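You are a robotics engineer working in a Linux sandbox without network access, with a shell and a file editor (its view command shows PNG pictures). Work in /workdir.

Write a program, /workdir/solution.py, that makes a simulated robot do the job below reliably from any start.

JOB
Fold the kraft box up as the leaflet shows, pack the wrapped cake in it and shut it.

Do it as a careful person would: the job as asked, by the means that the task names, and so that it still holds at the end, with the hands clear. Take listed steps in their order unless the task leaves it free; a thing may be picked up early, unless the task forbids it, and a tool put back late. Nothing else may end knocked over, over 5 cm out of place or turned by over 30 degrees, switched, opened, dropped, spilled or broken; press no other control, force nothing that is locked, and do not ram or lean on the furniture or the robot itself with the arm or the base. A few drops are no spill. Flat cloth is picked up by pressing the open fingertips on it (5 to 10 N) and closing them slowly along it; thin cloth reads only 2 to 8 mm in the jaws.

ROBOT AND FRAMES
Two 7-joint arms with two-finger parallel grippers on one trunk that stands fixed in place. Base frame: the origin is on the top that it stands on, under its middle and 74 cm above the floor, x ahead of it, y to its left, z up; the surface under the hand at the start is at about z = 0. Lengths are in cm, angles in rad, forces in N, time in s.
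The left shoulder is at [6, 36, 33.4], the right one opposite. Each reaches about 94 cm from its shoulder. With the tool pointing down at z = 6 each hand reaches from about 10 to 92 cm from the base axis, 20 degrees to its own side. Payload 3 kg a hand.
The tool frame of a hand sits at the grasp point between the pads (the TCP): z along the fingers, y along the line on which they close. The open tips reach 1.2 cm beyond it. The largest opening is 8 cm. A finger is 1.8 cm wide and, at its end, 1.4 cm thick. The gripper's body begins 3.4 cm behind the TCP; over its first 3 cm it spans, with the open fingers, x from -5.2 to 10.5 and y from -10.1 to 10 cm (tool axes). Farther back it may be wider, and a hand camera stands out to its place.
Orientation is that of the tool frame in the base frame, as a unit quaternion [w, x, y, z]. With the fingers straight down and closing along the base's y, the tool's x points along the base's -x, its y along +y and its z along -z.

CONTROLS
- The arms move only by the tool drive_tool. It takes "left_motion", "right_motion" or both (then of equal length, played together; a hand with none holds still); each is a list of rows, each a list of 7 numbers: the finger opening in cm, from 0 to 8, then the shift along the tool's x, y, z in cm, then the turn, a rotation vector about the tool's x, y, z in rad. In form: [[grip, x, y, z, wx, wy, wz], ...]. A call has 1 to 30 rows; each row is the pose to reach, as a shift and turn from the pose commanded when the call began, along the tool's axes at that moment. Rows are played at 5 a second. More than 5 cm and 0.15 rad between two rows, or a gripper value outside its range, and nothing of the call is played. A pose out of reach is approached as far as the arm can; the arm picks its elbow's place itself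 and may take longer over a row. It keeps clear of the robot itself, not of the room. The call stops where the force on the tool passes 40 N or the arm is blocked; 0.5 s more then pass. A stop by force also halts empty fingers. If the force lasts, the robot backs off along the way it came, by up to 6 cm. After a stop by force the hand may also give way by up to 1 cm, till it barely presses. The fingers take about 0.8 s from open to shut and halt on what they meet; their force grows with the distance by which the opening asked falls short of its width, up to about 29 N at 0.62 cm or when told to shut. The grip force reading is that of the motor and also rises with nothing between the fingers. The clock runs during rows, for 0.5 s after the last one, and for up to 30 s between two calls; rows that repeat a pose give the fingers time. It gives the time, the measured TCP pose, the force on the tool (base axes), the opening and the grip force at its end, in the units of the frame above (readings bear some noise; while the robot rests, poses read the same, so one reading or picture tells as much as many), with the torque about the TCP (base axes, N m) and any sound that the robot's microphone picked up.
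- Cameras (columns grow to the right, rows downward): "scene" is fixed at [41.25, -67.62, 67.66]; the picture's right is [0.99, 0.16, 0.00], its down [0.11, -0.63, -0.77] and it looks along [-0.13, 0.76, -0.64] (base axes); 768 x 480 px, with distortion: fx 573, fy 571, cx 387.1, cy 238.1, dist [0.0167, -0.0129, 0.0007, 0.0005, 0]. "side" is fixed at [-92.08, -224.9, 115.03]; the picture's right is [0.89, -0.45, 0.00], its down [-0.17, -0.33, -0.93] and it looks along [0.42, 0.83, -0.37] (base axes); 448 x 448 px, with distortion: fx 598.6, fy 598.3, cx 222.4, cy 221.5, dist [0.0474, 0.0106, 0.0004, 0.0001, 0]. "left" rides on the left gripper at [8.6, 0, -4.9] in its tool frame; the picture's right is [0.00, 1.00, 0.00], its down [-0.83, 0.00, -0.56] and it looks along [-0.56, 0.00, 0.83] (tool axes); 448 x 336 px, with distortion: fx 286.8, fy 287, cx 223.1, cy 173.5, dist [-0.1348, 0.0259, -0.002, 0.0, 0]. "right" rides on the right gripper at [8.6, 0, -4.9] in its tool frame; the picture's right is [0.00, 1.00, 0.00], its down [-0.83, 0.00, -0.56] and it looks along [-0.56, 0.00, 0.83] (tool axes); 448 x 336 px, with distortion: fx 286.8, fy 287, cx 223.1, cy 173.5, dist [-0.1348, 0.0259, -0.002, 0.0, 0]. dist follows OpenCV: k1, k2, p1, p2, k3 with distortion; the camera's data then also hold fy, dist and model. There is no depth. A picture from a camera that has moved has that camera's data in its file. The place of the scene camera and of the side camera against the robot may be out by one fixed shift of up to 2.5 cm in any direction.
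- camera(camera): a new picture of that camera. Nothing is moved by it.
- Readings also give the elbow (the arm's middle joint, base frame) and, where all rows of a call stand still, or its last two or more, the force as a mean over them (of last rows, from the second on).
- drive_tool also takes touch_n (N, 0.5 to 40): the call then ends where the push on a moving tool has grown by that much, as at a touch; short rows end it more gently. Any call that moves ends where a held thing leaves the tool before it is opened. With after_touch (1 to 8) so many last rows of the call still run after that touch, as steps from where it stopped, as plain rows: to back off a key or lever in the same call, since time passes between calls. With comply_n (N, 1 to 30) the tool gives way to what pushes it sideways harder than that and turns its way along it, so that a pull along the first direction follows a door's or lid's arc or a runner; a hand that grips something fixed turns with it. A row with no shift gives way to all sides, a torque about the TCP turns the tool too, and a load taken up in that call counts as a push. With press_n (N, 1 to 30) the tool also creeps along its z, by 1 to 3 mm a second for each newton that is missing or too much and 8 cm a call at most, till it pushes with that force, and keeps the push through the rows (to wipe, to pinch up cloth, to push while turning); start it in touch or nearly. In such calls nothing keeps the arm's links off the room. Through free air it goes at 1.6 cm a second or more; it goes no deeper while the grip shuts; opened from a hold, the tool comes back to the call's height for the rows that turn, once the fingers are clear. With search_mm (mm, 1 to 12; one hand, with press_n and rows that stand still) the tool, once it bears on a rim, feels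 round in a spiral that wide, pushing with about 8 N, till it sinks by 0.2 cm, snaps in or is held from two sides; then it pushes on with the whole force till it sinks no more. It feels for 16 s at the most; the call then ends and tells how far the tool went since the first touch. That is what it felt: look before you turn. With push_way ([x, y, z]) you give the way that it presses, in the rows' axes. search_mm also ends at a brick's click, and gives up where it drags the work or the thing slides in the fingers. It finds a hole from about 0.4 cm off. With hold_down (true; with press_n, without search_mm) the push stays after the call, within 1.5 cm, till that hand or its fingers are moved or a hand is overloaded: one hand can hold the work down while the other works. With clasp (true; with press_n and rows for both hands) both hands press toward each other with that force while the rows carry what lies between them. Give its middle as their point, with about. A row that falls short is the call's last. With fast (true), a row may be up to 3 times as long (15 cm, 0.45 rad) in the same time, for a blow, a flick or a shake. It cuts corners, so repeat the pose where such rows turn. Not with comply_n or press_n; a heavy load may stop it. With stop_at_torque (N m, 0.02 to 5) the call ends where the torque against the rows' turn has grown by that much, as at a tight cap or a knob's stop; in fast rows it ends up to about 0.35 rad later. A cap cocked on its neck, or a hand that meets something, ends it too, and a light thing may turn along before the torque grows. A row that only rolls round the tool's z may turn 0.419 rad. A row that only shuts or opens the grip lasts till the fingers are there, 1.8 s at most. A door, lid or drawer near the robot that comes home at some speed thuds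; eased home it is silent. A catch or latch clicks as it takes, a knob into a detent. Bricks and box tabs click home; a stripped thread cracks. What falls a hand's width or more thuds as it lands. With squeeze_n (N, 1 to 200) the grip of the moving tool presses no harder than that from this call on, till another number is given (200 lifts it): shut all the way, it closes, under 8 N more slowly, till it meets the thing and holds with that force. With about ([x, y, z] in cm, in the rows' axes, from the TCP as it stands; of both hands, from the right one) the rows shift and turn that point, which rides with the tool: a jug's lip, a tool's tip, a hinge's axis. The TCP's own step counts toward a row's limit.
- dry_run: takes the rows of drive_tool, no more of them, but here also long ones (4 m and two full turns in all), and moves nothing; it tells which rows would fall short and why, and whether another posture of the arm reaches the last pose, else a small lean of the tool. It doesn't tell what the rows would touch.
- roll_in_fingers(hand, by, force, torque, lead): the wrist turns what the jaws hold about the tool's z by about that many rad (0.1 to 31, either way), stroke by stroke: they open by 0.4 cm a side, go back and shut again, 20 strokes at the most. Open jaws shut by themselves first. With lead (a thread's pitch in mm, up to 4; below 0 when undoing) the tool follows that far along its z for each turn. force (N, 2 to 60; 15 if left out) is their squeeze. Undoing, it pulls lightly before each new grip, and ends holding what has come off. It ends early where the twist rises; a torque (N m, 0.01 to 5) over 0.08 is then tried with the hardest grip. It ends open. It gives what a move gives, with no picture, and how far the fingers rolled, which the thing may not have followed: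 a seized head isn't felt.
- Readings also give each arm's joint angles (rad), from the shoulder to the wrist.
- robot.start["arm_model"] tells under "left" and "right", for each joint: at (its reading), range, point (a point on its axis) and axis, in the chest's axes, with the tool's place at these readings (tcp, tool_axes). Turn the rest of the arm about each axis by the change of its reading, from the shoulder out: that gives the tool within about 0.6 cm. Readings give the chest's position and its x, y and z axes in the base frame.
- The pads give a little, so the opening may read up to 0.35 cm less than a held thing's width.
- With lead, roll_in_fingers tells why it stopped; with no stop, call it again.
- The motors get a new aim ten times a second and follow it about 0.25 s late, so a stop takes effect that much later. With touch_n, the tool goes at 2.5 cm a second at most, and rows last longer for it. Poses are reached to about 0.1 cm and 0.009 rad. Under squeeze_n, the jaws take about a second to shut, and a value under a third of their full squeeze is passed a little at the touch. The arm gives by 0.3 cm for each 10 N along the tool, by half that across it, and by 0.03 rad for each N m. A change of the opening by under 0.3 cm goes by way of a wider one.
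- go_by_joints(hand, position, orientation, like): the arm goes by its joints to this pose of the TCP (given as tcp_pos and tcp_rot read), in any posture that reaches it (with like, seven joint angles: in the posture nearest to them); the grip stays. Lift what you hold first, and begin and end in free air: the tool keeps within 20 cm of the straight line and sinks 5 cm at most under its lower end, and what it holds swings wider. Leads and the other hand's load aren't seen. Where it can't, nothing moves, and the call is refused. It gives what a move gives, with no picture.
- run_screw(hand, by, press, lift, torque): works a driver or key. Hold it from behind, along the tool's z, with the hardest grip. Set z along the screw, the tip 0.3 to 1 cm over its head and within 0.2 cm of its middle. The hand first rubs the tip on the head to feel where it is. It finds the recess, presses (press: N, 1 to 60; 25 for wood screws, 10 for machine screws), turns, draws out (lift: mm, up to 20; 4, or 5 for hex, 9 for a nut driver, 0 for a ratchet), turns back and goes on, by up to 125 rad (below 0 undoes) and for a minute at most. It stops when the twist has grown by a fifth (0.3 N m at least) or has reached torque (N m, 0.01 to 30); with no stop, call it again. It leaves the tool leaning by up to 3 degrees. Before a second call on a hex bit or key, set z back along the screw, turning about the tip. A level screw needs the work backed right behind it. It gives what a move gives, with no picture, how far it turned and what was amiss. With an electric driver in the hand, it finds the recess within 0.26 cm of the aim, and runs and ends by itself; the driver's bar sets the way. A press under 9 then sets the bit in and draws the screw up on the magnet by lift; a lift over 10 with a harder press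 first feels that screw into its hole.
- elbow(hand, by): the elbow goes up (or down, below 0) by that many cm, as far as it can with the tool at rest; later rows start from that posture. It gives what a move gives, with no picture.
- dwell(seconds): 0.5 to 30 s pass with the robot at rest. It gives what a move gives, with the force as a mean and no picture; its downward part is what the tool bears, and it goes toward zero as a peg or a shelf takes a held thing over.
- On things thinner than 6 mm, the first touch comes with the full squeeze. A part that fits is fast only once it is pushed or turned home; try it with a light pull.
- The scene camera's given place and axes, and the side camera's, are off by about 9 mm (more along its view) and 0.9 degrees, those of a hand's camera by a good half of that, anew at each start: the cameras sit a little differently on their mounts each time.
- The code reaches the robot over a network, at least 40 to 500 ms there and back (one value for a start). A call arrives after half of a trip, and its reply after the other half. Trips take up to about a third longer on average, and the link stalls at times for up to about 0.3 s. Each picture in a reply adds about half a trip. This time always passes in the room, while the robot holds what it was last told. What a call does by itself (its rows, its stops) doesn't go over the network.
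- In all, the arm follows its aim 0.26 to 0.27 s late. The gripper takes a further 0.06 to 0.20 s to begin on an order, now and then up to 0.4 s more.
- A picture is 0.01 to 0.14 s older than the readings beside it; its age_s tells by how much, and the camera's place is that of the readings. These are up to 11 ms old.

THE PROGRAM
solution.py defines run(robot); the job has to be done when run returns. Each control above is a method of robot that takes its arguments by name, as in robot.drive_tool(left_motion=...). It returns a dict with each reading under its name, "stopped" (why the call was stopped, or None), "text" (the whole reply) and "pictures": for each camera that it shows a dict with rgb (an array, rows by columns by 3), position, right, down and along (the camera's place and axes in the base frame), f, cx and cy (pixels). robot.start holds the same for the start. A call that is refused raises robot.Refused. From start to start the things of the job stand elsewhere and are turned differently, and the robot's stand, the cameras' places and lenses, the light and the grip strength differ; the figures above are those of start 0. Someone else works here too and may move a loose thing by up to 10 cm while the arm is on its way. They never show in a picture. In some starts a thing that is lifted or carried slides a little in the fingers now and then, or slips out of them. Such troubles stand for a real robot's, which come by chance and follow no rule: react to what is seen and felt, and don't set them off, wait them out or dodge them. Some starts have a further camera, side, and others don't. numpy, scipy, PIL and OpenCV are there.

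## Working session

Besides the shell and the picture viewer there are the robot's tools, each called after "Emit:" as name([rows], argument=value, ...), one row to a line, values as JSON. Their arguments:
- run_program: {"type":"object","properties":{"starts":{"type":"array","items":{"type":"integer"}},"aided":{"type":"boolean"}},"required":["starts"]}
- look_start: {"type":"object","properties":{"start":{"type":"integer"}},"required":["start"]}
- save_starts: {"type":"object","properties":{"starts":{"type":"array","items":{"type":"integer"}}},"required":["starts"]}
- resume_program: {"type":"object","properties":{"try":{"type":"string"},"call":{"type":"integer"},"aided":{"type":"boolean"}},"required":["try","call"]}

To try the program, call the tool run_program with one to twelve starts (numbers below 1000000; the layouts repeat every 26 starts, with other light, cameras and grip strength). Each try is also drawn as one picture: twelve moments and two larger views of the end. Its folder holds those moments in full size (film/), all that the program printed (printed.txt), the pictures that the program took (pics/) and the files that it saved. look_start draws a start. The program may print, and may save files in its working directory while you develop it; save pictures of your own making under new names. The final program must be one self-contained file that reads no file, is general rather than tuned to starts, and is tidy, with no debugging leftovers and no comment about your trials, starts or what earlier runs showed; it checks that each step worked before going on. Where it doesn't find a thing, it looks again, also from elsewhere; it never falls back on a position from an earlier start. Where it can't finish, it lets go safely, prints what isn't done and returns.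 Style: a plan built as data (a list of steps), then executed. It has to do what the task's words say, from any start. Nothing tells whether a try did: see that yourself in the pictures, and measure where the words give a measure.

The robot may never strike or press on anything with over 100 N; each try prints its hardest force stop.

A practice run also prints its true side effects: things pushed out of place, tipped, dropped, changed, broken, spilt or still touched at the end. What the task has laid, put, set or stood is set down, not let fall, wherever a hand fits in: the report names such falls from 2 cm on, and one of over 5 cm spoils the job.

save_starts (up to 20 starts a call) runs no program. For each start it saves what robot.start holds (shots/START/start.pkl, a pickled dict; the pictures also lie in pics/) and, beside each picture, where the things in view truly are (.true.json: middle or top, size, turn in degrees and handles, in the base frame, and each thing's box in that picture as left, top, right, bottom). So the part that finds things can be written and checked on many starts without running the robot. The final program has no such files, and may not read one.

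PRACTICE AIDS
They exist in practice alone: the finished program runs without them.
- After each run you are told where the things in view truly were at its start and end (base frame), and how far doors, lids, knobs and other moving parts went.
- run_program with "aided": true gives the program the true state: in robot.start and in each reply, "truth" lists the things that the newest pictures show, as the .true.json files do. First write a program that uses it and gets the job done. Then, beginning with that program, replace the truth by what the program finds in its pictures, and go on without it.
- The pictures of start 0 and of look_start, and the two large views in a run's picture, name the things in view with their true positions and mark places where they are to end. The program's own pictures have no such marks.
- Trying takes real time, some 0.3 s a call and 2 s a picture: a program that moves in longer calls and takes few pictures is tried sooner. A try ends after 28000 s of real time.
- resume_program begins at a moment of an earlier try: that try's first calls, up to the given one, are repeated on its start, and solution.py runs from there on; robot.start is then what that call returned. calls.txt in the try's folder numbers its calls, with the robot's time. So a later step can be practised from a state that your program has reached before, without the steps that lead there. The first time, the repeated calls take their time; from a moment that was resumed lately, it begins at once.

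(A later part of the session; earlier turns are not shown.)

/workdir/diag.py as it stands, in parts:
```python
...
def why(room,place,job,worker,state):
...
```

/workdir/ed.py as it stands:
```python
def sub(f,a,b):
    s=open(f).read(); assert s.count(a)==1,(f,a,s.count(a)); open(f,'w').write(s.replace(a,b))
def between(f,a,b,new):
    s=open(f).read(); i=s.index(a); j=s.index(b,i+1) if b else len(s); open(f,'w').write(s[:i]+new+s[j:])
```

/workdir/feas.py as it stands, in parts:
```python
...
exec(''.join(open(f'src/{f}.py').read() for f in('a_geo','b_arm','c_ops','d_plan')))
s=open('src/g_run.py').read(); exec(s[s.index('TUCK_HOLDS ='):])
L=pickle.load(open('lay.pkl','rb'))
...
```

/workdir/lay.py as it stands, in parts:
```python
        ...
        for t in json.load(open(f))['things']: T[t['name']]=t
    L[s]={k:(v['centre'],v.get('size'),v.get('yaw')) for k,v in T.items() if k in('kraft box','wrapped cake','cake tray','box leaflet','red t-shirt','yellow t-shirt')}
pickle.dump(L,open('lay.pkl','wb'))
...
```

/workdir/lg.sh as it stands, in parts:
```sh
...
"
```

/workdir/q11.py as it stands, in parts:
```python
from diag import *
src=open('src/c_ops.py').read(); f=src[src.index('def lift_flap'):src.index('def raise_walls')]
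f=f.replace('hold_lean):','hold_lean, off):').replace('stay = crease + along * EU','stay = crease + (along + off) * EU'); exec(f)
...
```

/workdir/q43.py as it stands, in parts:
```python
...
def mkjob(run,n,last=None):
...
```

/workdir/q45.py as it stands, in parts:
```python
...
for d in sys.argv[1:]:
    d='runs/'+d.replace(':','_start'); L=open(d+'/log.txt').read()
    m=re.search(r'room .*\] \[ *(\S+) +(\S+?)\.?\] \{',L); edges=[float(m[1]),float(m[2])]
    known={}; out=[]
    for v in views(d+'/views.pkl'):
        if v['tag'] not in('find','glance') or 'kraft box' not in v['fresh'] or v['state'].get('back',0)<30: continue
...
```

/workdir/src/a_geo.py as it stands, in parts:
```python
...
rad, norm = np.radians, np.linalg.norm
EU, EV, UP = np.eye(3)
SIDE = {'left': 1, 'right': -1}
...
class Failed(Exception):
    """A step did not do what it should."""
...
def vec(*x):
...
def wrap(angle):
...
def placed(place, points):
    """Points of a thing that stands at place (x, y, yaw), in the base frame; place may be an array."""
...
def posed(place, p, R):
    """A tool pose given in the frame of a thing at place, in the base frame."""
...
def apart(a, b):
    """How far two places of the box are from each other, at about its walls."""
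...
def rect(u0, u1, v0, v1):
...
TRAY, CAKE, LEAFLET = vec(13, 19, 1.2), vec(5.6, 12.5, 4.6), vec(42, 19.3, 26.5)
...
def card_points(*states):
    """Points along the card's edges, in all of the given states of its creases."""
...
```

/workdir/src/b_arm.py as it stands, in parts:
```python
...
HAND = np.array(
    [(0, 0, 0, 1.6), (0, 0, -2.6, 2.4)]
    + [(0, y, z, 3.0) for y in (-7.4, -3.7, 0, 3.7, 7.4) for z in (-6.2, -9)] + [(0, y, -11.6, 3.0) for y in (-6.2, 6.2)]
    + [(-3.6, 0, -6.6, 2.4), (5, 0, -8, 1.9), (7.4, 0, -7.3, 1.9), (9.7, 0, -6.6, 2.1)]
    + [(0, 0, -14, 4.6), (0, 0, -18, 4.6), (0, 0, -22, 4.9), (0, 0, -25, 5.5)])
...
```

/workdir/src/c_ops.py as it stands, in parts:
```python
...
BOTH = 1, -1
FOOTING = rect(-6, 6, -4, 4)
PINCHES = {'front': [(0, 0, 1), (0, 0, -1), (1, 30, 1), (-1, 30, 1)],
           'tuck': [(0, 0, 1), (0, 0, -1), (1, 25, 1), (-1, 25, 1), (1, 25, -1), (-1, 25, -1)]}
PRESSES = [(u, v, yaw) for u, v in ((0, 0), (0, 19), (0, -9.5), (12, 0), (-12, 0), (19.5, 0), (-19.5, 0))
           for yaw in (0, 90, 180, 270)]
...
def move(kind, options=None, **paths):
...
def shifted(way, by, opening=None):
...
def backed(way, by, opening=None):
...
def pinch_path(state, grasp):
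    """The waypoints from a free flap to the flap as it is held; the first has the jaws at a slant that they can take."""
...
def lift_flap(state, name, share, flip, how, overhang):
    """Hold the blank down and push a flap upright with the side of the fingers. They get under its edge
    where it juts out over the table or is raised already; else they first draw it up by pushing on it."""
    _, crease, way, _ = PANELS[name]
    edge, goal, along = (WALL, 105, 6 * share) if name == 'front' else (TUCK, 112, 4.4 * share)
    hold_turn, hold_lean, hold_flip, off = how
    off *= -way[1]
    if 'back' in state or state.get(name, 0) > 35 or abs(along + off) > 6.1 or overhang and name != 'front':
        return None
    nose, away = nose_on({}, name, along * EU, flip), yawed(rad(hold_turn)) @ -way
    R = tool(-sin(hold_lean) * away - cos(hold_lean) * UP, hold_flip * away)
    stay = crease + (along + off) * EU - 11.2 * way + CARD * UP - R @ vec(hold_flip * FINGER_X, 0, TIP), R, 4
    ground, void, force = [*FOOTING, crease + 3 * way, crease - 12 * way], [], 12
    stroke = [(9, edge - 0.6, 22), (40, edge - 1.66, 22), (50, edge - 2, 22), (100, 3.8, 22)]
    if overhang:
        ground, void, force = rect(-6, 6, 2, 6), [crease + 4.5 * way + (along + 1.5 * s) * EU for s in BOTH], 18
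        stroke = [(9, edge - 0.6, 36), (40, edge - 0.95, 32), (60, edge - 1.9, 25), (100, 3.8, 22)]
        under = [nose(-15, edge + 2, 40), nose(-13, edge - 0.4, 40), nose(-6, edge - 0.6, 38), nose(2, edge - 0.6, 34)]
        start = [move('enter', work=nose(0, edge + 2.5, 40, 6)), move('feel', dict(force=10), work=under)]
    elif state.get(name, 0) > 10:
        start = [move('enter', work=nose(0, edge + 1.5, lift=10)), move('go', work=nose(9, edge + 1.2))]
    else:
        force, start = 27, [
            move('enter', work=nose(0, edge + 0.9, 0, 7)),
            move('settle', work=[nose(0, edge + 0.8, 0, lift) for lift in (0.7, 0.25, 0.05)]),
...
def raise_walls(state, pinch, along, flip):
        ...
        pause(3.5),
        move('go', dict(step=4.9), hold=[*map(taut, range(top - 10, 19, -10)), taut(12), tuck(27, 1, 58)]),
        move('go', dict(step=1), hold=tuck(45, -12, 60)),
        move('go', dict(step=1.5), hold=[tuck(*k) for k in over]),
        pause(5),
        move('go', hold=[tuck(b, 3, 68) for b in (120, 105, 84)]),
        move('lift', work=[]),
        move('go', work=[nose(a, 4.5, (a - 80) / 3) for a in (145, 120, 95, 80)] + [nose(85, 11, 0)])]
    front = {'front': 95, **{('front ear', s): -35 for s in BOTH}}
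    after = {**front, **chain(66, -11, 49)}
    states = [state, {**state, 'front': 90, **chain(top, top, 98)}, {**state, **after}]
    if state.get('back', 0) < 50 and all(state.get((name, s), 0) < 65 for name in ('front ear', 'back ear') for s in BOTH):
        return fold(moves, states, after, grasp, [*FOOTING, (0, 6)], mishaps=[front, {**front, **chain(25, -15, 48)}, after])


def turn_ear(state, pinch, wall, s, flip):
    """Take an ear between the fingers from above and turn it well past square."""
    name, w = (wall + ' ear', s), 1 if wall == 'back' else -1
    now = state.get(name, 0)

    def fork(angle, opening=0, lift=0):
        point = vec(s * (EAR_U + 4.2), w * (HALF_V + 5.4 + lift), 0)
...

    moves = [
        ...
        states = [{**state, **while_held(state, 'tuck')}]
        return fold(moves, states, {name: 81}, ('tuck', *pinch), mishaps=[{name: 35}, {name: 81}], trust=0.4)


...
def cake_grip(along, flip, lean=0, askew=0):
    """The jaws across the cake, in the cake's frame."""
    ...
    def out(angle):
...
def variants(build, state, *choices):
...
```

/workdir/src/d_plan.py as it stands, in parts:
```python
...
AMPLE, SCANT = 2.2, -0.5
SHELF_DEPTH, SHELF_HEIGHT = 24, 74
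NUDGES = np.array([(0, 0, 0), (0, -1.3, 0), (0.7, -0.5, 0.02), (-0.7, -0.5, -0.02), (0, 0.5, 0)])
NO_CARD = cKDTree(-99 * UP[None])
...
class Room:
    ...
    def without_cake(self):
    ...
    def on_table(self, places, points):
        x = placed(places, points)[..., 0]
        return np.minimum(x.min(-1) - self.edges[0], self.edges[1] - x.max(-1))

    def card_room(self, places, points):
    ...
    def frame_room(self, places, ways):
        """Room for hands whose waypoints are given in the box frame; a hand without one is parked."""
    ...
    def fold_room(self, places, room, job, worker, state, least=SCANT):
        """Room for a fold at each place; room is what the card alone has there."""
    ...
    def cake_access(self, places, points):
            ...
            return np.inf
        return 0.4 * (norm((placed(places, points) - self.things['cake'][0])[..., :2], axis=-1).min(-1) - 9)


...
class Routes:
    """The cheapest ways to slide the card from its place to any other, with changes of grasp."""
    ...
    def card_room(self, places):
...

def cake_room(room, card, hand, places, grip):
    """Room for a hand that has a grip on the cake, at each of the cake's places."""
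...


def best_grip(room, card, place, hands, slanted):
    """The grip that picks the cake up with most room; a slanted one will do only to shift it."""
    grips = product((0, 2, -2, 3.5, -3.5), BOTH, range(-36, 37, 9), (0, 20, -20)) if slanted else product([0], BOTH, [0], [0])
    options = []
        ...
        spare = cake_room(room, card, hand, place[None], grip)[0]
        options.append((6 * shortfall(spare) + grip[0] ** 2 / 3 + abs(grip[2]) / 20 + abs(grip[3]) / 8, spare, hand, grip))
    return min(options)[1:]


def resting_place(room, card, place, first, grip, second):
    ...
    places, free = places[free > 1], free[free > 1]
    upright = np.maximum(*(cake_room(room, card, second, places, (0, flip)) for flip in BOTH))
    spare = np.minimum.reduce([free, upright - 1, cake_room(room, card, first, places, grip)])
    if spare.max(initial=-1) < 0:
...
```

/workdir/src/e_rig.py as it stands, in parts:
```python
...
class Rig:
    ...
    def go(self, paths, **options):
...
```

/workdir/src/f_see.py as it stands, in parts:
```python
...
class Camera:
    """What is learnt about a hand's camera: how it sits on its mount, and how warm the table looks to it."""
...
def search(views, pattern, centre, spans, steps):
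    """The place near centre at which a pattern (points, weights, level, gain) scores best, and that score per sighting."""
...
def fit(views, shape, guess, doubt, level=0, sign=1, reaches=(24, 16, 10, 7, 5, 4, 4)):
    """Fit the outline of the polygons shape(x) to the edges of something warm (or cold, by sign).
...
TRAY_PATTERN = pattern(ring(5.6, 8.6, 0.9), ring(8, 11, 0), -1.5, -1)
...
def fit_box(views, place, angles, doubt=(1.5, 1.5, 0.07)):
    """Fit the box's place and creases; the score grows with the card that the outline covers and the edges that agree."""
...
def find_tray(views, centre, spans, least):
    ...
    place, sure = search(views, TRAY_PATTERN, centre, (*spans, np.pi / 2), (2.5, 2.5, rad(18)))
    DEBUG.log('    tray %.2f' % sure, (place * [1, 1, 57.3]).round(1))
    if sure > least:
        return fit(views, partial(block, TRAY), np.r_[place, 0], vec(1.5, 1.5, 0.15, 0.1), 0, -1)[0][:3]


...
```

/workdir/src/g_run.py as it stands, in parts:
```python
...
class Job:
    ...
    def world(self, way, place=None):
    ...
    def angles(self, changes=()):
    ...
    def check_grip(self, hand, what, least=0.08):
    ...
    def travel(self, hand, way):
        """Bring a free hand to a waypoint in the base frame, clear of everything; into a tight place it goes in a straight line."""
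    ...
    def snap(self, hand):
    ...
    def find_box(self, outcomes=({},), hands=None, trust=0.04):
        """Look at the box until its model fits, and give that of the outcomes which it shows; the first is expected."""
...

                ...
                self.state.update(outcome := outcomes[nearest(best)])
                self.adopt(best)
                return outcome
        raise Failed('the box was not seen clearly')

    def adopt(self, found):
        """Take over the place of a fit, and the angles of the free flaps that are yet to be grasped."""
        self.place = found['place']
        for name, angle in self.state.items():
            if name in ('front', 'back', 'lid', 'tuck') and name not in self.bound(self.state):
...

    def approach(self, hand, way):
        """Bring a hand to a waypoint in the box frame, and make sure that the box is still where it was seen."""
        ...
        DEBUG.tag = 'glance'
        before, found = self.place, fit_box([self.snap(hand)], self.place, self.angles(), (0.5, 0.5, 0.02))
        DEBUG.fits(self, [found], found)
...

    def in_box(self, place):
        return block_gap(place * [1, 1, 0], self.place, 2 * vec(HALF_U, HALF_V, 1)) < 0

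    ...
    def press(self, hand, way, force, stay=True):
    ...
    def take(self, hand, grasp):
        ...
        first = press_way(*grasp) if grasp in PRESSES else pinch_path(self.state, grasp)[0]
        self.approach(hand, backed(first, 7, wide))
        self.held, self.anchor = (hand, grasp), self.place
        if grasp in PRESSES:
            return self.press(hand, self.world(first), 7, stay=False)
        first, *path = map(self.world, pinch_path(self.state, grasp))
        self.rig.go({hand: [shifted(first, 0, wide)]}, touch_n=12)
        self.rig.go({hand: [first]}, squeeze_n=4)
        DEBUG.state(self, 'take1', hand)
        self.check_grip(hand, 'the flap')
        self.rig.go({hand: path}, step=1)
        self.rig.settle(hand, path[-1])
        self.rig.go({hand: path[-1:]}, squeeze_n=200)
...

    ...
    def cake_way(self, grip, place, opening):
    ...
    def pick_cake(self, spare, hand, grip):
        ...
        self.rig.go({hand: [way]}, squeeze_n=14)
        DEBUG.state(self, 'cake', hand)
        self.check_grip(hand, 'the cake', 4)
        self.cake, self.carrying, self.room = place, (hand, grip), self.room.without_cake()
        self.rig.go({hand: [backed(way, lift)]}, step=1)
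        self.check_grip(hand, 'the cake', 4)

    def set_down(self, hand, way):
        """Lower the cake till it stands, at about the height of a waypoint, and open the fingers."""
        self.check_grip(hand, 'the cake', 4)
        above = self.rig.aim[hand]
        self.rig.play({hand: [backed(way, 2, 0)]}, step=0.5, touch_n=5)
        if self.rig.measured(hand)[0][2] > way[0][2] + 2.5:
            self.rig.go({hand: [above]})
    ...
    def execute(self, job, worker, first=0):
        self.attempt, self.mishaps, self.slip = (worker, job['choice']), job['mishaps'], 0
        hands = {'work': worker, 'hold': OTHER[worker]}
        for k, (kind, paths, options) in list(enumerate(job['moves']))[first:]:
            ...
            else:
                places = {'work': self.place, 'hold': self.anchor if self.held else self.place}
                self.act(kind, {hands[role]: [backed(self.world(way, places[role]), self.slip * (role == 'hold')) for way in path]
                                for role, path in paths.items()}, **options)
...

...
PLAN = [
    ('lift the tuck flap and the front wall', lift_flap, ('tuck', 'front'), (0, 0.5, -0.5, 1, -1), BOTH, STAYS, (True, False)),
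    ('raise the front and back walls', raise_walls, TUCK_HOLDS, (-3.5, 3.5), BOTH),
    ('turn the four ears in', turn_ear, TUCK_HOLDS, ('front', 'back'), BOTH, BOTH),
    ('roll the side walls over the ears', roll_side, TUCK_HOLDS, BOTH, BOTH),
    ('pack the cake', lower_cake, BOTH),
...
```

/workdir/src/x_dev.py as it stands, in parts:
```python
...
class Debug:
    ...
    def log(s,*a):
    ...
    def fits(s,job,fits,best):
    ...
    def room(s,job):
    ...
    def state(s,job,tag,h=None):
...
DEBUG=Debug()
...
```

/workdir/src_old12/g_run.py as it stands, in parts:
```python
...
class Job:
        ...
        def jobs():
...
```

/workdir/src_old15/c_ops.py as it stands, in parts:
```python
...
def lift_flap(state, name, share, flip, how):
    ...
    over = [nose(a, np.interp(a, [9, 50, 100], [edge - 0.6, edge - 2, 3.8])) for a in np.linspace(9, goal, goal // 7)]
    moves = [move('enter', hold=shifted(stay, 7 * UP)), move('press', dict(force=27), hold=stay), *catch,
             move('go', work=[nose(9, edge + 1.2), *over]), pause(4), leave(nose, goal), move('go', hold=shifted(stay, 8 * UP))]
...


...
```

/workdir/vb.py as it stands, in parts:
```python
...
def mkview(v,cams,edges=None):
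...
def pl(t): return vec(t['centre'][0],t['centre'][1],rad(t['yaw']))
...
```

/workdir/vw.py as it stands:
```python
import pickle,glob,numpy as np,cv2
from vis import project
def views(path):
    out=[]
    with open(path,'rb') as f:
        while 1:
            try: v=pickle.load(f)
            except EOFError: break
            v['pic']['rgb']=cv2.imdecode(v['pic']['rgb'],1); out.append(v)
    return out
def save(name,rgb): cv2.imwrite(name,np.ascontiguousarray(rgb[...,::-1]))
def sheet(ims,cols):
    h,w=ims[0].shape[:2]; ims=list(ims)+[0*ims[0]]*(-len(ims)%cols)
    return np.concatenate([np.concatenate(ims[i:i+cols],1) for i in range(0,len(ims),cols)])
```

```bash
cd /workdir && cat > q48.py <<'E'
from vb import *
DEBUG.log=lambda *a:None
rows=[]
for d in sys.argv[1:]:
    d='runs/'+d.replace(':','_start'); L=open(d+'/log.txt').read()
    m=re.search(r'room .*\] \[ *(\S+) +(\S+?)\.?\] \{',L); edges=[float(m[1]),float(m[2])]
    for v in views(d+'/views.pkl'):
        if v['tag'] not in('tray','cake') or 'cake tray' not in v['T']: continue
        cams={h:Camera() for h in SIDE}
        for h in SIDE: cams[h].__dict__.update(v['cams'][h])
        w=mkview(v,cams,edges); t=pl(v['T']['cake tray'])
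        place,sure=search([w],TRAY_PATTERN,t+vec(.7,-.6,.05),(15,15,np.pi/2),(2.5,2.5,rad(18)))
        x,sp,ag=fit([w],partial(block,TRAY),np.r_[place,0],vec(1.5,1.5,0.15,0.1),0,-1)
        e=norm([*(x[:2]-t[:2]),12*wrap(2*(x[2]-t[2]))/2])
        if sure>0.4: print('%s %s %d sure %.2f ag %.2f sd %.2f err %.1f'%('BAD ' if e>2 else 'good',d[-6:],v['n'],sure,ag,sp[:3]@[1,1,12],e),flush=True)
E
(python3 q48.py 072:120 072:78 072:80 072:94 072:104 072:108 > /tmp/o1.txt & python3 q48.py 072:115 072:85 072:126 072:106 070:89 070:90 > /tmp/o2.txt; wait; cat /tmp/o1.txt /tmp/o2.txt > /tmp/o.txt; grep BAD /tmp/o.txt; grep -c good /tmp/o.txt; grep good /tmp/o.txt | awk '{print $7}' | sort -n | awk '{a[NR]=$1} END{for(i=1;i<=10;i++) printf a[int(NR*i/10)]" "; print a[1], a[int(NR/20)]}';  grep good /tmp/o.txt | awk '{print $9}' | sort -n | awk '{a[NR]=$1} END{for(i=1;i<=10;i++) printf a[int(NR*i/10)]" "; print ""}')
```

```text
BAD  art120 488 sure 0.47 ag 0.00 sd 4.80 err 21.2
BAD  art120 517 sure 0.45 ag 0.00 sd 4.80 err 23.3
BAD  art120 534 sure 0.56 ag 0.00 sd 4.80 err 15.2
BAD  art120 559 sure 0.45 ag 0.02 sd 3.95 err 15.6
BAD  tart80 488 sure 0.57 ag 0.94 sd 2.09 err 20.6
BAD  tart94 476 sure 0.56 ag 0.10 sd 2.63 err 15.5
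BAD  art104 460 sure 0.68 ag 0.83 sd 0.37 err 19.3
BAD  art108 486 sure 0.47 ag 0.00 sd 4.80 err 28.0
BAD  art115 493 sure 0.51 ag 0.00 sd 4.80 err 18.1
BAD  tart85 421 sure 0.46 ag 0.16 sd 3.71 err 27.9
BAD  art106 475 sure 0.50 ag 0.04 sd 4.03 err 22.6
BAD  art106 485 sure 0.47 ag 0.44 sd 2.44 err 18.3
BAD  art106 495 sure 0.50 ag 0.00 sd 4.80 err 22.6
BAD  art106 510 sure 0.50 ag 0.00 sd 4.80 err 9.9
BAD  art106 540 sure 0.47 ag 0.00 sd 4.80 err 9.9
BAD  art106 570 sure 0.47 ag 0.00 sd 4.80 err 17.3
BAD  art106 600 sure 0.47 ag 0.00 sd 4.80 err 17.4
BAD  art106 630 sure 0.47 ag 0.00 sd 4.80 err 10.0
BAD  art106 660 sure 0.47 ag 0.00 sd 4.80 err 17.6
BAD  tart89 463 sure 0.46 ag 0.00 sd 4.80 err 18.7
235
0.66 0.75 0.80 0.85 0.87 0.88 0.89 0.90 0.91 0.94 0.32 0.57
0.16 0.17 0.18 0.19 0.23 0.25 0.29 0.32 0.38 0.90 
```

```bash
cd /workdir && ./lg.sh 072:114 20,62 | cut -c1-220; cat diag.py | head -60; grep -A12 "^== 10 " chain_all.txt | cut -c1-200
```

```text
 calib 0.92 [0.04 0.11 0.54]
 tray 0.72 [ 0.3 20.2 59.6]
 map_room leaflet 0.61
room [ -52 -107] [ 85 108] [-52 26] {'leaflet': [-41.4, -7.1, 86.9], 'tray': [0.0, 20.0, 64.6], 'cake': [0.0, 20.0, 64.6], 0: [0.0, 56.0, 0.0]}
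CK 57 lift_flap {}
== right ('front', 0, 1, (-55, 25, 1, 3.5), True) spare 1.9 [(('left', (0, 0, 0)), array([ 20., -17., 88]))]
 tray 0.70 [ 0.2 20.3 62.4]
 cake 0.88 [ 0.12 -0.05 0.2 ]
 fits glance *15.09/0.77 sd 0.47 err [0.02 0.11 0.01]
 ?? arms 16.0 25/32 | l body 3.9 #21 at [ 15 -15 26] q [ 1.21 0.55 0.26 2.28 0.33 0.39 -0.49] | r body 19.8 #30 at [-12 -28 60] q [-0.43 -0.89 0 2.75 0 1.28 -0.44]
 fits find *4.28/0.92 sd 0.19 err [ 0.04 0.04 -0.26]
 room here 1.6
 fits glance *11.01/0.85 sd 0.61 err [-0.13 0 -0.15]
 81 enter l [3.5 5 8.8] F [-0 1 -0] g=4.01 |  box [-0.1 0 -0.2]
 ?? arms 22.8 21/32 | l body 1.3 #24 at [ 8 5 16] q [ 2.04 0.7 -0.65 2.48 -0.5 -0.35 1.08] | r body 19.8 #30 at [-12 -28 60] q [-0.43 -0.89 0 2.75 0 1.28 -0.44]
 84 press l [3.2 4.9 1.7] F [ 4 -1 16] g=3.98 |  box [-0 0 -0.2]
 fits glance *2.03/0.78 sd 0.56 err [ 0 -0.05 -0.03]
 87 enter r [ -0 -17.2 6.4] F [-1 0 1] g=0.00 |  box [ 0 -0 -0]
 88 feel r [ -0.1 -14.2 0.8] F [-2 -2 -1] g=0.00 | F=8 box [ 0 -0 -0]
 89 go r [ 0.1 -6.5 4.6] F [ 0 -1 1] g=0.00 | F=104 box [ 0 -0 -0]
 90 wait r [ 0 -6.4 4.6] F [-0 -2 1] g=0.00 |  box [ 0 -0 -0]
 91 go r [ -0.1 -14.5 9.2] F [ 1 -0 -0] g=0.00 | F=59 box [ 0 -0 -0]
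 92 go l [3.2 4.9 9 ] F [-1 0 0] g=4.02 |  box [ 0 -0.2 -0 ]
 fits find *5.17/0.94 4.02/0.78 4.25/0.76 sd 0.20 err [-0.01 -0.14 0.08]
CK 100 lift_flap {'front': 56}
FAILED there is no place with room for it
 fits find *6.45/0.88 sd 0.27 err [-0.01 -0.03 0.08]
CK 102 lift_flap {'front': 59}
FAILED there is no place with room for it
from feas import *
def why(room,place,job,worker,state):
    hands={'work':worker,'hold':OTHER[worker]}; P=place[None]; out={}
    def put(k,v): out[k]=min(out.get(k,99),round(float(v),1))
    pts=card_points(*job['states']); X=placed(P,pts)
    put('card/things',0.6+0.8*room.things_gap(X).min()); put('card/body',1+0.8*body_gap(X[:,pts[:,2]>0.5]).min(initial=99)); put('table',room.on_table(P,job['ground'])[0])
    for fr in key_frames(job['moves'],{'hold':grasp_way(state,job['grasp'])} if job['grasp'] else {}):
        S=dict(room.parked)
        for r,w in fr.items():
            h=hands[r]; q,sp,s=posture(h,*posed(place,*w[:2])); S[h]=s
            m=np.minimum((q-LOWEST)*LEVER,(HIGHEST-q)*LEVER)
            put(r+(' q%d'%(m.argmin()+1) if m.min()<sp+1e-6 else ' swing'),sp)
            b=(body_gap(s,SIDE[h])-RADII)[:-2]; put(r+' body%d'%b.argmin(),b.min()); put(r+' things',(room.things_gap(s)-RADII).min())
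        put('arms',arm_gap(S['left'],S['right'],RADII+SWAY))
    return {k:v for k,v in sorted(out.items(),key=lambda x:x[1]) if v<min(out.values())+1.2}
def draw(room,place,state,name,extra=()):
    im=np.full((700,900,3),255,np.uint8); px=lambda P:np.c_[450-5*np.atleast_2d(P)[:,1],420-5*np.atleast_2d(P)[:,0]].astype(np.int32)
    for s in (1,-1): cv2.circle(im,tuple(map(int,px(vec(6,36*s))[0])),46,(0,0,0))
    cv2.circle(im,(450,420),27,(0,0,0))
    for e in room.edges: cv2.line(im,(0,420-5*e),(900,420-5*e),(150,150,150))
    for pl_,sz,c in ((room.tray,TRAY,(0,150,0)),(room.leaflet,LEAFLET,(200,0,0))):
        cv2.polylines(im,[px(placed(pl_,np.pad(rect(-sz[0]/2,sz[0]/2,-sz[1]/2,sz[1]/2),((0,0),(0,1)))))],True,c)
    for p,c in ((place,(0,100,200)),*extra):
        for k in folded(state).values(): cv2.polylines(im,[px(placed(p,k))],True,c)
    return im
if __name__=='__main__':
  ims=[]
  for s in map(int,sys.argv[1:]):
    room,place=room_of(s); state={'front':59,'tuck':63}
    G=np.stack(np.meshgrid(np.arange(-4,41,2.),np.arange(-31,31,2.),rad(np.arange(0,360,10)),indexing='ij'),-1).reshape(-1,3)
    jobs=variants(raise_walls,state,*PLAN[2][1:]); card=room.card_room(G,card_points(*jobs[0]['states'])); res=[]
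    for job,w in product(jobs,SIDE):
        sp=room.fold_room(G,card,job,w,-1,state); i=sp.argmax(); res.append((sp[i],G[i],job,w))
    res.sort(key=lambda r:-r[0]); print('==',s)
    for sp,p,job,w in res[:4]: print('  %.1f'%sp,(p*[1,1,57.3]).round(),w,job['choice'],why(room,p,job,w,state))
    ims.append(draw(room,place,state,s,[(res[0][1],(0,0,255))])[100:600,100:800])
  while len(ims)%2: ims.append(0*ims[0])
  cv2.imwrite('pics/diag.png',np.vstack([np.hstack(ims[i:i+2]) for i in range(0,len(ims),2)]))
== 10 [  9.9 -14.8] 87.0
lift_flap  right [ 18. -15.  87.] spare 0.1 ('front', 1, 1, (-55, 25, -1, 0)) [('l0', 7)] {'hold q6': 0.1, 'hold body16': 0.7}
lift_flap  right [  16.  -21. -153.] spare 0.3 ('tuck', -1, 1, (0, 25, 1, 0)) [('lf', 9), ('rf', 17)] {'table': 0.3, 'hold body3': 0.5, 'work q4': 0.5, 'hold body19': 0.5}
raise_walls left  [  20.  -11. -153.] spare 1.3 ((-1, 25, -1), -3.5, 1) [('rt', 9)] 
turn_ear   left  [  20.  -11. -123.] spare 2.5 ((-1, 25, -1), 'front', -1, 1) [('rt', 7)] 
turn_ear   left  [  20.   -5. -113.] spare 2.6 ((-1, 25, -1), 'back', 1, -1) [('rt', 6)] 
turn_ear   left  [  20.   -5. -113.] spare 3.1 ((1, 25, 1), 'back', -1, 1) [('rt', 1), ('rt', 1)] 
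turn_ear   right [20. -5. -3.] spare 2.2 ((1, 25, -1), 'front', 1, -1) [('rt', 5), ('lt', 21)] 
roll_side  right [ 20.  -5. -13.] spare 2.2 ((1, 25, -1), 1, 1) [('lt', 3)] 
roll_side  left  [  16.   -7. -143.] spare 2.2 ((-1, 25, -1), -1, -1) [('lt', 18), ('rt', 13)] 
lower_cake left  [  18.   -7. -143.] spare 2.1 (-1,) [('rt', 3)] 
fold_wing  left  [  20.    9. -133.] spare 1.3 ((1, 25, 1), -1, -1) [('rf', 16), ('rt', 1)] {'hold swing': 1.6, 'arms': 1.6, 'table': 2.1}
fold_wing  right [ 20.  -7. -43.] spare 1.5 ((-1, 25, 1), 1, -1) [('rt', 1), ('rf', 20), ('lf', 6), ('lt', 1)] 
```

```bash
cd /workdir && cat > q49.py <<'E'
from q43 import *
src=open('diag.py').read(); exec(src[src.index('def why'):src.index('def draw')])
job,mid,C=mkjob('072:114',100)
print(job.place*D,job.state,job.room.things,job.room.edges)
r=Routes(job.room,job.place,job.state,None); jobs=variants(lift_flap,job.state,*PLAN[0][2:])
ok=np.isfinite(r.cost[0]); print(ok.sum(),len(ok),r.least,len(jobs),r.grasps)
P=r.places[ok]; print('yaws',np.unique((np.degrees(P[:,2])).round()), P.min(0),P.max(0))
G=r.places; out=[]
card=job.room.card_room(G,card_points(*jobs[0]['states']))
for j,w in product(jobs,SIDE):
    sp=job.room.fold_room(G,card,j,w,job.state,-1.5)
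    i=sp.argmax(); k=np.where(ok,sp,-9).argmax(); out.append((sp[k] if ok[k] else -9,G[k],sp[i],G[i],j,w))
for key in (0,2):
  out.sort(key=lambda x:-x[key])
  for o in out[:4]: print('%.1f'%o[key],(o[key+1]*D).round(),o[5],o[4]['choice'],why(job.room,o[key+1],o[4],o[5],job.state))
E
time python3 q49.py; for r in 066 067 068 069 070; do ls -d runs/${r}_start{10,36,62,88,114} 2>/dev/null; done; grep -h "^room" runs/*_start{10,36,62,88,114}/log.txt | cut -c1-160 | tail
```

```text
[ 19.04 -17.01  87.04] {'front': 56} {'leaflet': (array([-41.38,  -7.12,   1.52]), array([42. , 19.3, 26.5])), 'tray': (array([ 0.07, 20.11,  1.11]), array([13. , 19. ,  1.2])), 0: (array([ 0., 56.,  0.]), array([45. , 25. ,  2.5])), 'cake': (array([ 0.42, 19.95,  1.12]), array([ 5.6, 12.5,  5. ]))} [np.float64(-52.155454781166846), np.float64(26.0)]
1164 25668 0.3 182 [('left', ('front', 0, 0, 1)), ('left', ('front', 0, 0, -1)), ('left', ('front', 1, 30, 1)), ('left', ('front', -1, 30, 1)), ('right', ('front', 0, 0, 1)), ('right', ('front', 0, 0, -1)), ('right', ('front', 1, 30, 1)), ('right', ('front', -1, 30, 1))]
yaws [ 87.  97. 107. 117. 127. 137. 147. 157. 167. 177. 187. 197. 207. 217. 227. 237. 247. 397. 407. 417. 427. 437.] [ -0.96 -29.01   1.52] [21.04  4.99  7.63]
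-1.0 [ 13. -13.  87.] right ('tuck', -0.5, -1, (0, 25, -1, 0), False) {'arms': -4.6}
-1.0 [ 13. -13.  87.] right ('tuck', -0.5, -1, (0, 25, 1, 0), False) {'arms': -3.0}
-1.0 [ 11. -13. 437.] right ('tuck', -1, -1, (0, 25, -1, 0), False) {'arms': -4.6}
-1.0 [ 11. -13. 437.] right ('tuck', -1, -1, (0, 25, 1, 0), False) {'arms': -4.2}
1.0 [  5. -11. 317.] left ('tuck', 1, 1, (0, 40, -1, 0), False) {'card/things': 1.0, 'card/body': 1.0, 'hold body3': 1.1, 'hold q5': 1.6, 'table': 1.7, 'arms': 1.8}
0.7 [ 17. -19. 347.] left ('tuck', 1, 1, (30, 40, -1, 0), False) {'card/body': 0.7, 'work q4': 1.4}
0.4 [ -3. -19. 267.] right ('tuck', -1, 1, (-55, 25, -1, 0), False) {'card/body': 0.4, 'hold body24': 0.5, 'work q4': 0.5, 'table': 0.8, 'arms': 0.9}
0.4 [ -3. -19. 267.] right ('tuck', -1, 1, (-55, 25, 1, 0), False) {'card/body': 0.4, 'hold body24': 0.5, 'work q4': 0.5, 'table': 0.8, 'arms': 0.9}
runs/070_start88
room [ -52. -103.] [ 85. 106.] [-52.  26.] {'leaflet': [-41.6, -6.6, 88.1], 'tray': [0.2, 20.0, 64.5], 'cake': [0.2, 20.0, 64.5], 0: [0.0, 55.5, 0.0]}
room [ -52. -107.] [ 85. 108.] [-52.  26.] {'leaflet': [-41.4, -7.1, 86.9], 'tray': [0.0, 20.0, 64.6], 'cake': [0.0, 20.0, 64.6], 0: [0.0, 56.0, 0.0]}
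real	0m45.541s
user	0m42.611s
sys	0m3.112s
grep: runs/*_start10/log.txt: No such file or directory
grep: runs/*_start62/log.txt: No such file or directory
```

```bash
cd /workdir && cp -r src src_old17 && cat > /tmp/e1.py <<'E'
from ed import *
# tuck may overhang too
sub('src/c_ops.py',"""    if 'back' in state or state.get(name, 0) > 35 or abs(along + off) > 6.1 or overhang and name != 'front':
""","""    if 'back' in state or state.get(name, 0) > 35 or abs(along + off) > 6.1:
""")
sub('src/c_ops.py',"""    ground, void, force = [*FOOTING, crease + 3 * way, crease - 12 * way], [], 12
""","""    ground, void, force = [*FOOTING, crease + 3 * way, crease - 12 * way], [], 18 if name == 'front' else 27
""")
sub('src/c_ops.py',"""        ground, void, force = rect(-6, 6, 2, 6), [crease + 4.5 * way + (along + 1.5 * s) * EU for s in BOTH], 18
""","""        ground = [*rect(-6, 6, 2, 6), stay[0] + 3 * way]
        void = [crease + (edge - 2.7) * way + (along + 1.5 * s) * EU for s in BOTH]
""")
# the table's ends
sub('src/d_plan.py',"""        x = placed(places, points)[..., 0]
        return np.minimum(x.min(-1) - self.edges[0], self.edges[1] - x.max(-1))
""","""        x, y, _ = np.moveaxis(placed(places, points), -1, 0)
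        return np.minimum.reduce([x - self.edges[0], self.edges[1] - x, TABLE_END - abs(y)]).min(-1)
""")
sub('src/d_plan.py',"SHELF_DEPTH, SHELF_HEIGHT = 24, 74\n","SHELF_DEPTH, SHELF_HEIGHT, TABLE_END = 24, 74, 69\n")
E
PYTHONPATH=. python3 /tmp/e1.py; grep -n "force" src/c_ops.py | head; python3 - <<'E'
import glob,re,pickle
best={}
for d in sorted(glob.glob('runs/0[67]*_start*')):
    if int(d[5:8])<66 or d[5:8]=='071': continue
    try: L=open(d+'/log.txt').read()
    except: continue
    m=re.search(r'^room (.*)',L,re.M)
    if m: best[int(d.split('start')[1])%26]=(d,m[1][:150])
for k in sorted(best): print(k,best[k][0][5:],re.sub(' +',' ',best[k][1]))
E
```

```text
149:    ground, void, force = [*FOOTING, crease + 3 * way, crease - 12 * way], [], 18 if name == 'front' else 27
156:        start = [move('enter', work=nose(0, edge + 2.5, 40, 6)), move('feel', dict(force=10), work=under)]
160:        force, start = 27, [
163:            move('catch', dict(force=12.5), work=nose(0, edge - 0.65, 0, 0.05)),
168:    moves = [move('enter', hold=shifted(stay, 7 * UP)), move('press', dict(force=force), hold=stay), *start,
191:        move('bear', dict(force=13), work=[]),
221:        move('feel', dict(force=10), work=fork(now, 5)),
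222:        move('pinch', dict(force=10), work=fork(now)),
223:        move('feel', dict(force=18), work=[fork(a) for a in np.linspace(now, 140, 10)[1:]]),
342:        move('touch', dict(force=6), work=push(184, 3, 0)),
0 072_start78 [ -85. -108.] [ 71. 100.] [-5. 71.] {'leaflet': [60.6, 10.5, -87.5], 'tray': [21.3, -25.2, 11.8], 'cake': [21.3, -25.2, 11.8], 0: [18.5, -60.5, 0.0]}
1 069_start79 [ -85. -108.] [72. 71.] [-5. 72.] {'leaflet': [58.2, -9.4, -77.5], 'tray': [15.5, -58.5, 88.6], 'cake': [15.5, -58.5, 88.6], 0: [18.5, -90.5, 0.0], 1:
2 072_start80 [ -43. -106.] [ 85. 102.] [-43. 31.] {'leaflet': [-33.5, -16.5, 90.6], 'tray': [11.4, 18.1, 95.4], 'cake': [11.4, 18.1, 95.4], 0: [5.5, 55.5, 0.0]}
3 069_start55 [ -85. -108.] [ 73. 101.] [-5. 73.] {'leaflet': [60.2, 5.6, -80.6], 'tray': [24.7, -24.0, -86.6], 'cake': [24.7, -24.0, -86.6], 0: [19.0, -60.5, 0.0]}
4 072_start108 [ -44. -106.] [ 85. 108.] [-44. 31.] {'leaflet': [-32.6, -22.9, 95.6], 'tray': [6.2, 18.5, 79.1], 'cake': [6.2, 18.5, 79.1], 0: [5.5, 55.5, 0.0]}
5 067_start57 [-43. -77.] [ 85. 108.] [-43. 31.] {'leaflet': [-32.2, 19.1, 86.3], 'tray': [15.5, 59.1, 63.2], 'cake': [15.5, 59.1, 63.2], 0: [5.0, 85.5, 0.0]}
6 069_start58 [-43. -66.] [ 85. 108.] [-43. 31.] {'leaflet': [-30.5, 32.4, 83.1], 'tray': [11.7, 62.7, 6.7], 'cake': [11.7, 62.7, 6.7], 0: [11.0, 96.0, 0.0]}
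7 072_start85 [ -43. -105.] [ 85. 101.] [-43. 31.] {'leaflet': [-31.1, -21.4, 96.3], 'tray': [19.1, 17.6, 7.4], 'cake': [19.1, 17.6, 7.4], 0: [5.0, 55.5, 0.0]}
8 067_start34 [-40. -61.] [ 85. 108.] [-40. 36.] {'leaflet': [-30.5, 27.8, 90.6], 'tray': [8.4, 69.0, 62.3], 'cake': [8.4, 69.0, 62.3], 0: [16.0, 98.0, 0.0]}
9 067_start61 [ -85. -108.] [ 73. 100.] [-5. 73.] {'leaflet': [59.9, 2.6, -100.0], 'tray': [21.4, -27.2, -88.7], 'cake': [21.4, -27.2, -88.7], 0: [19.0, -60.5, 0.0]
10 072_start114 [ -52. -107.] [ 85. 108.] [-52. 26.] {'leaflet': [-41.4, -7.1, 86.9], 'tray': [0.0, 20.0, 64.6], 'cake': [0.0, 20.0, 64.6], 0: [0.0, 56.0, 0.0]}
11 072_start115 [ -47. -105.] [85. 73.] [-47. 31.] {'leaflet': [-36.9, -6.2, 90.6], 'tray': [14.0, 19.2, 56.5], 'cake': [14.0, 19.2, 56.5], 0: [5.5, 55.5, 0.0]}
12 070_start90 [-40. -71.] [ 85. 108.] [-40. 36.] {'leaflet': [-29.0, 20.8, 85.6], 'tray': [18.2, 59.2, 16.1], 'cake': [18.2, 59.2, 16.1], 0: [10.5, 93.5, 0.0]}
13 067_start39 [ -85. -108.] [73. 71.] [-5. 73.] {'leaflet': [57.4, -17.8, -106.9], 'tray': [20.3, -59.2, 50.0], 'cake': [20.3, -59.2, 50.0], 0: [19.0, -90.5, 0.0], 
14 070_start92 [ -85. -108.] [ 65. 106.] [-10. 65.] {'leaflet': [54.4, 15.8, -87.5], 'tray': [15.6, -18.2, -55.2], 'cake': [15.6, -18.2, -55.2], 0: [14.0, -56.0, 0.
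15 069_start67 [-38. -61.] [ 85. 108.] [-38. 36.] {'leaflet': [-27.3, 16.5, 91.9], 'tray': [19.2, 66.4, 48.5], 'cake': [19.2, 66.4, 48.5], 0: [6.5, 92.5, 0.0], 1: [
16 072_start94 [ -85. -108.] [ 70. 101.] [-5. 70.] {'leaflet': [56.9, 21.9, -81.3], 'tray': [20.6, -29.3, 14.5], 'cake': [20.6, -29.3, 14.5], 0: [19.0, -60.5, 0.0]}
17 070_start95 [ -46. -104.] [85. 74.] [-46. 31.] {'leaflet': [-32.4, -24.0, 101.3], 'tray': [19.9, 21.2, -7.6], 'cake': [19.9, 21.2, -7.6], 0: [5.0, 55.5, 0.0]}
18 067_start44 [ -85. -108.] [ 66. 102.] [-5. 66.] {'leaflet': [56.3, 7.5, -89.4], 'tray': [26.7, -28.5, 23.4], 'cake': [26.7, -28.5, 23.4], 0: [19.0, -60.5, 0.0]}
19 069_start71 [ -42. -101.] [ 85. 107.] [-42. 36.] {'leaflet': [-27.9, -14.2, 103.1], 'tray': [20.6, 22.7, 4.8], 'cake': [20.6, 22.7, 4.8], 0: [10.5, 60.5, 0.0]}
20 067_start72 [-40. -71.] [ 85. 108.] [-40. 36.] {'leaflet': [-26.2, 6.8, 101.3], 'tray': [12.1, 62.1, -59.3], 'cake': [12.1, 62.1, -59.3], 0: [11.0, 91.0, 0.0]}
21 069_start73 [ -85. -108.] [ 69. 100.] [-5. 69.] {'leaflet': [58.9, 9.6, -90.6], 'tray': [15.8, -22.9, -94.3], 'cake': [15.8, -22.9, -94.3], 0: [19.0, -60.5, 0.0]}
22 072_start126 [-45. -66.] [ 85. 108.] [-45. 31.] {'leaflet': [-35.0, 26.6, 91.9], 'tray': [15.5, 58.3, 30.2], 'cake': [15.5, 58.3, 30.2], 0: [11.5, 95.5, 0.0]}
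23 070_start101 [ -42. -105.] [ 85. 108.] [-42. 31.] {'leaflet': [-30.3, -13.7, 85.6], 'tray': [5.7, 18.6, 64.8], 'cake': [5.7, 18.6, 64.8], 0: [5.5, 55.5, 0.0]}
25 070_start103 [-43. -66.] [ 85. 108.] [-43. 31.] {'leaflet': [-32.4, 12.2, 87.5], 'tray': [12.6, 64.8, -18.7], 'cake': [12.6, 64.8, -18.7], 0: [11.0, 95.5, 0.0]}
```

```bash
cd /workdir && cat > /tmp/e2.py <<'E'
from ed import *
C,P,S,G='src/c_ops.py','src/d_plan.py','src/f_see.py','src/g_run.py'
sub(C,"    ground, void, force = [*FOOTING, crease + 3 * way, crease - 12 * way], [], 18 if name == 'front' else 27\n","    ground, void = [*FOOTING, crease + 3 * way, crease - 12 * way], []\n")
sub(C,"        force, start = 27, [\n","        start = [\n")
sub(C,"move('press', dict(force=force), hold=stay)","move('press', dict(force=27), hold=stay)")
sub(C,"{('front ear', s): -35 for s in BOTH}","{('front ear', s): -12 for s in BOTH}")
sub(C,"all(state.get((name, s), 0) < 65 for name in ('front ear', 'back ear') for s in BOTH)","all(state.get(ear, 0) < 65 for ear in EARS)")
sub(C,"FOOTING = rect(-6, 6, -4, 4)\n","EARS = list(product(('front ear', 'back ear'), BOTH))\nFOOTING = rect(-6, 6, -4, 4)\n")
sub(C,"mishaps=[{name: 35}, {name: 81}], trust=0.4","mishaps=[{name: 50}], trust=0.4")
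# cake
between(P,"def cake_room(","def best_grip(",'''def cake_ways(grip):
    """The poses of a hand on its way to a grip, in the cake's frame; after a skew grip the cake is turned square to the jaws."""
    first, skew = cake_grip(*grip), vec(0, 0, rad(grip[3]))
    turned = [(*posed(skew, p, R), opening) for p, R, opening in (first, cake_grip(*grip[:3]))]
    return [first, backed(first, 3.5), backed(first, 7), *turned * bool(grip[3])]


def hand_bodies(ways):
    return np.concatenate([p + HAND[2:, :3] @ R.T for p, R, _ in ways])


def cake_room(room, card, hand, places, grip):
    """Room for a hand that has a grip on the cake, at each of the cake's places."""
    ways = cake_ways(grip)
    body, radii = hand_bodies(ways), np.tile(HAND[2:, 3], len(ways))
    near = np.minimum(card.query(placed(places, body))[0], body[:, 2] + 0.5) - radii
    return np.minimum.reduce([near.min(-1), *(room.frame_room(places, {hand: way}) for way in ways[:1] + ways[2:])])


''')
sub(P,"range(-36, 37, 9), (0, 20, -20))","range(-36, 37, 9), (0, 12, -12, 22, -22))")
sub(P,"abs(grip[3]) / 8, spare","abs(grip[3]) / 4, spare")
sub(P,"cake_room(room, card, second, places, (0, flip))","cake_room(room, card, second, places, (0, flip, 0, 0))")
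sub(P,"cake_room(room, card, first, places, grip)])","cake_room(room, card, first, places, (*grip[:3], 0))])")
sub(P,"""        return 0.4 * (norm((placed(places, points) - self.things['cake'][0])[..., :2], axis=-1).min(-1) - 9)
""","""        cake, P = self.things['cake'][0], placed(places, points)
        grip = best_grip(self.without_cake(), NO_CARD, cake, SIDE, True)[2]
        beside = cKDTree(placed(cake, hand_bodies(cake_ways(grip)))).query(P, distance_upper_bound=8)[0].min(-1) - 4
        return np.minimum(beside, 0.4 * (norm((P - cake)[..., :2], axis=-1).min(-1) - 9))
""")
sub(G,"""        DEBUG.state(self, 'cake', hand)
        self.check_grip(hand, 'the cake', 4)
""","""        DEBUG.state(self, 'cake', hand)
        self.check_grip(hand, 'the cake', 4)
        if grip[3]:
            place = place + rad(grip[3]) * UP
            turned, grip = self.cake_way(grip, place, 0), (*grip[:3], 0)
            way = self.cake_way(grip, place, 0)
            self.rig.go({hand: [turned]}, step=1)
            self.rig.go({hand: [shifted(turned, 0, wide)] * 4 + [shifted(way, 0, wide)]}, step=1)
            self.rig.go({hand: [way]})
            DEBUG.state(self, 'square', hand)
            self.check_grip(hand, 'the cake', 4)
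""")
sub(S,"""    DEBUG.log('    tray %.2f' % sure, (place * [1, 1, 57.3]).round(1))
    if sure > least:
        return fit(views, partial(block, TRAY), np.r_[place, 0], vec(1.5, 1.5, 0.15, 0.1), 0, -1)[0][:3]
""","""    x, spread, agreement = fit(views, partial(block, TRAY), np.r_[place, 0], vec(1.5, 1.5, 0.15, 0.1), 0, -1)
    DEBUG.log('    tray %.2f/%.2f' % (sure, agreement), (place * [1, 1, 57.3]).round(1))
    if sure > least and agreement > 0.3 and spread[:3] @ [1, 1, 12] < 1.2:
        return x[:3]
""")
# take
between(G,"        self.approach(hand, backed(first, 7, wide))\n","        self.rig.go({hand: path}, step=1)\n        self.rig.settle","""        self.approach(hand, backed(first, 7, wide))
        if grasp in PRESSES:
            self.held, self.anchor = (hand, grasp), self.place
            return self.press(hand, self.world(first), 7, stay=False)
        first, *path = map(self.world, pinch_path(self.state, grasp))
        self.rig.go({hand: [shifted(first, 0, wide)]}, touch_n=12)
        self.rig.go({hand: [first]}, squeeze_n=4)
        DEBUG.state(self, 'take1', hand)
        self.check_grip(hand, 'the flap')
        self.held, self.anchor = (hand, grasp), self.place
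""")
# ears
sub(G,"                self.adopt(best)\n","                self.adopt(views, best)\n")
between(G,"    def adopt(self, found):","        self.place = found['place']\n",'''    def adopt(self, views, found):
        """Take over the place of a fit, and the angles of the free flaps that are yet to be grasped.

        An ear that is yet to be turned may have been bent far from where it was."""
        bends = [{ear: angle} for ear in EARS for angle in (-45, -5)
                 if self.state.get('back', 0) > 30 and 25 < abs(self.state.get(ear, 0) - angle) and self.state.get(ear, 0) < 65]
        if bends:
            found, *bent = [fit_box(views, found['place'], self.angles(bend)) for bend in [{}, *bends]]
            other, bend = max(zip(bent, bends), key=lambda pair: pair[0]['agreement'])
            if other['agreement'] > found['agreement'] + 0.04 and other['score'] > found['score'] + 0.04:
                DEBUG.log('    BENT', bend, '%.2f %.2f' % (other['agreement'] - found['agreement'], other['score'] - found['score']))
                found = other
                self.state.update(bend)
''')
between(G,"        before, found = self.place, fit_box([self.snap(hand)]","    def in_box(",'''        before, state, views = self.place, dict(self.state), [self.snap(hand)]
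        found = fit_box(views, self.place, self.angles(), (0.5, 0.5, 0.02))
        DEBUG.fits(self, [found], found)
        if found['agreement'] > 0.7:
            self.adopt(views, found)
        else:
            self.find_box(hands=[hand])
        if apart(self.place, before) > 2 or any(abs(self.state.get(ear, 0) - state.get(ear, 0)) > 25 for ear in EARS):
            raise Failed('the box is not as it was seen')
        if found['agreement'] <= 0.7:
            self.travel(hand, self.world(way))

''')
sub(G,"        self.attempt, self.mishaps, self.slip = (worker, job['choice']), job['mishaps'], 0\n","        self.attempt, self.slip = (worker, job['choice']), 0\n")
sub(G,"""            else:
                places = {'work': self.place,""","""            else:
                if 'work' in paths:
                    self.mishaps = job['mishaps']
                places = {'work': self.place,""")
E
PYTHONPATH=. python3 /tmp/e2.py; cat ed.py; grep -n "mishaps" src/g_run.py
```

```text
def sub(f,a,b):
    s=open(f).read(); assert s.count(a)==1,(f,a,s.count(a)); open(f,'w').write(s.replace(a,b))
def between(f,a,b,new):
    s=open(f).read(); i=s.index(a); j=s.index(b,i+1) if b else len(s); open(f,'w').write(s[:i]+new+s[j:])
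15:        self.attempt, self.mishaps, self.shunned = None, (), []  # what is being tried, how it may end, what has failed
474:        outcomes = [job['after'], {}, *(mishap for mishap in job['mishaps'] if mishap != job['after'])]
477:        self.mishaps = ()
489:                    self.mishaps = job['mishaps']
589:        card = self.card(*self.mishaps)
623:                    self.find_box([{}, *self.mishaps])
624:                trouble, self.attempt, self.mishaps = None, None, ()
```

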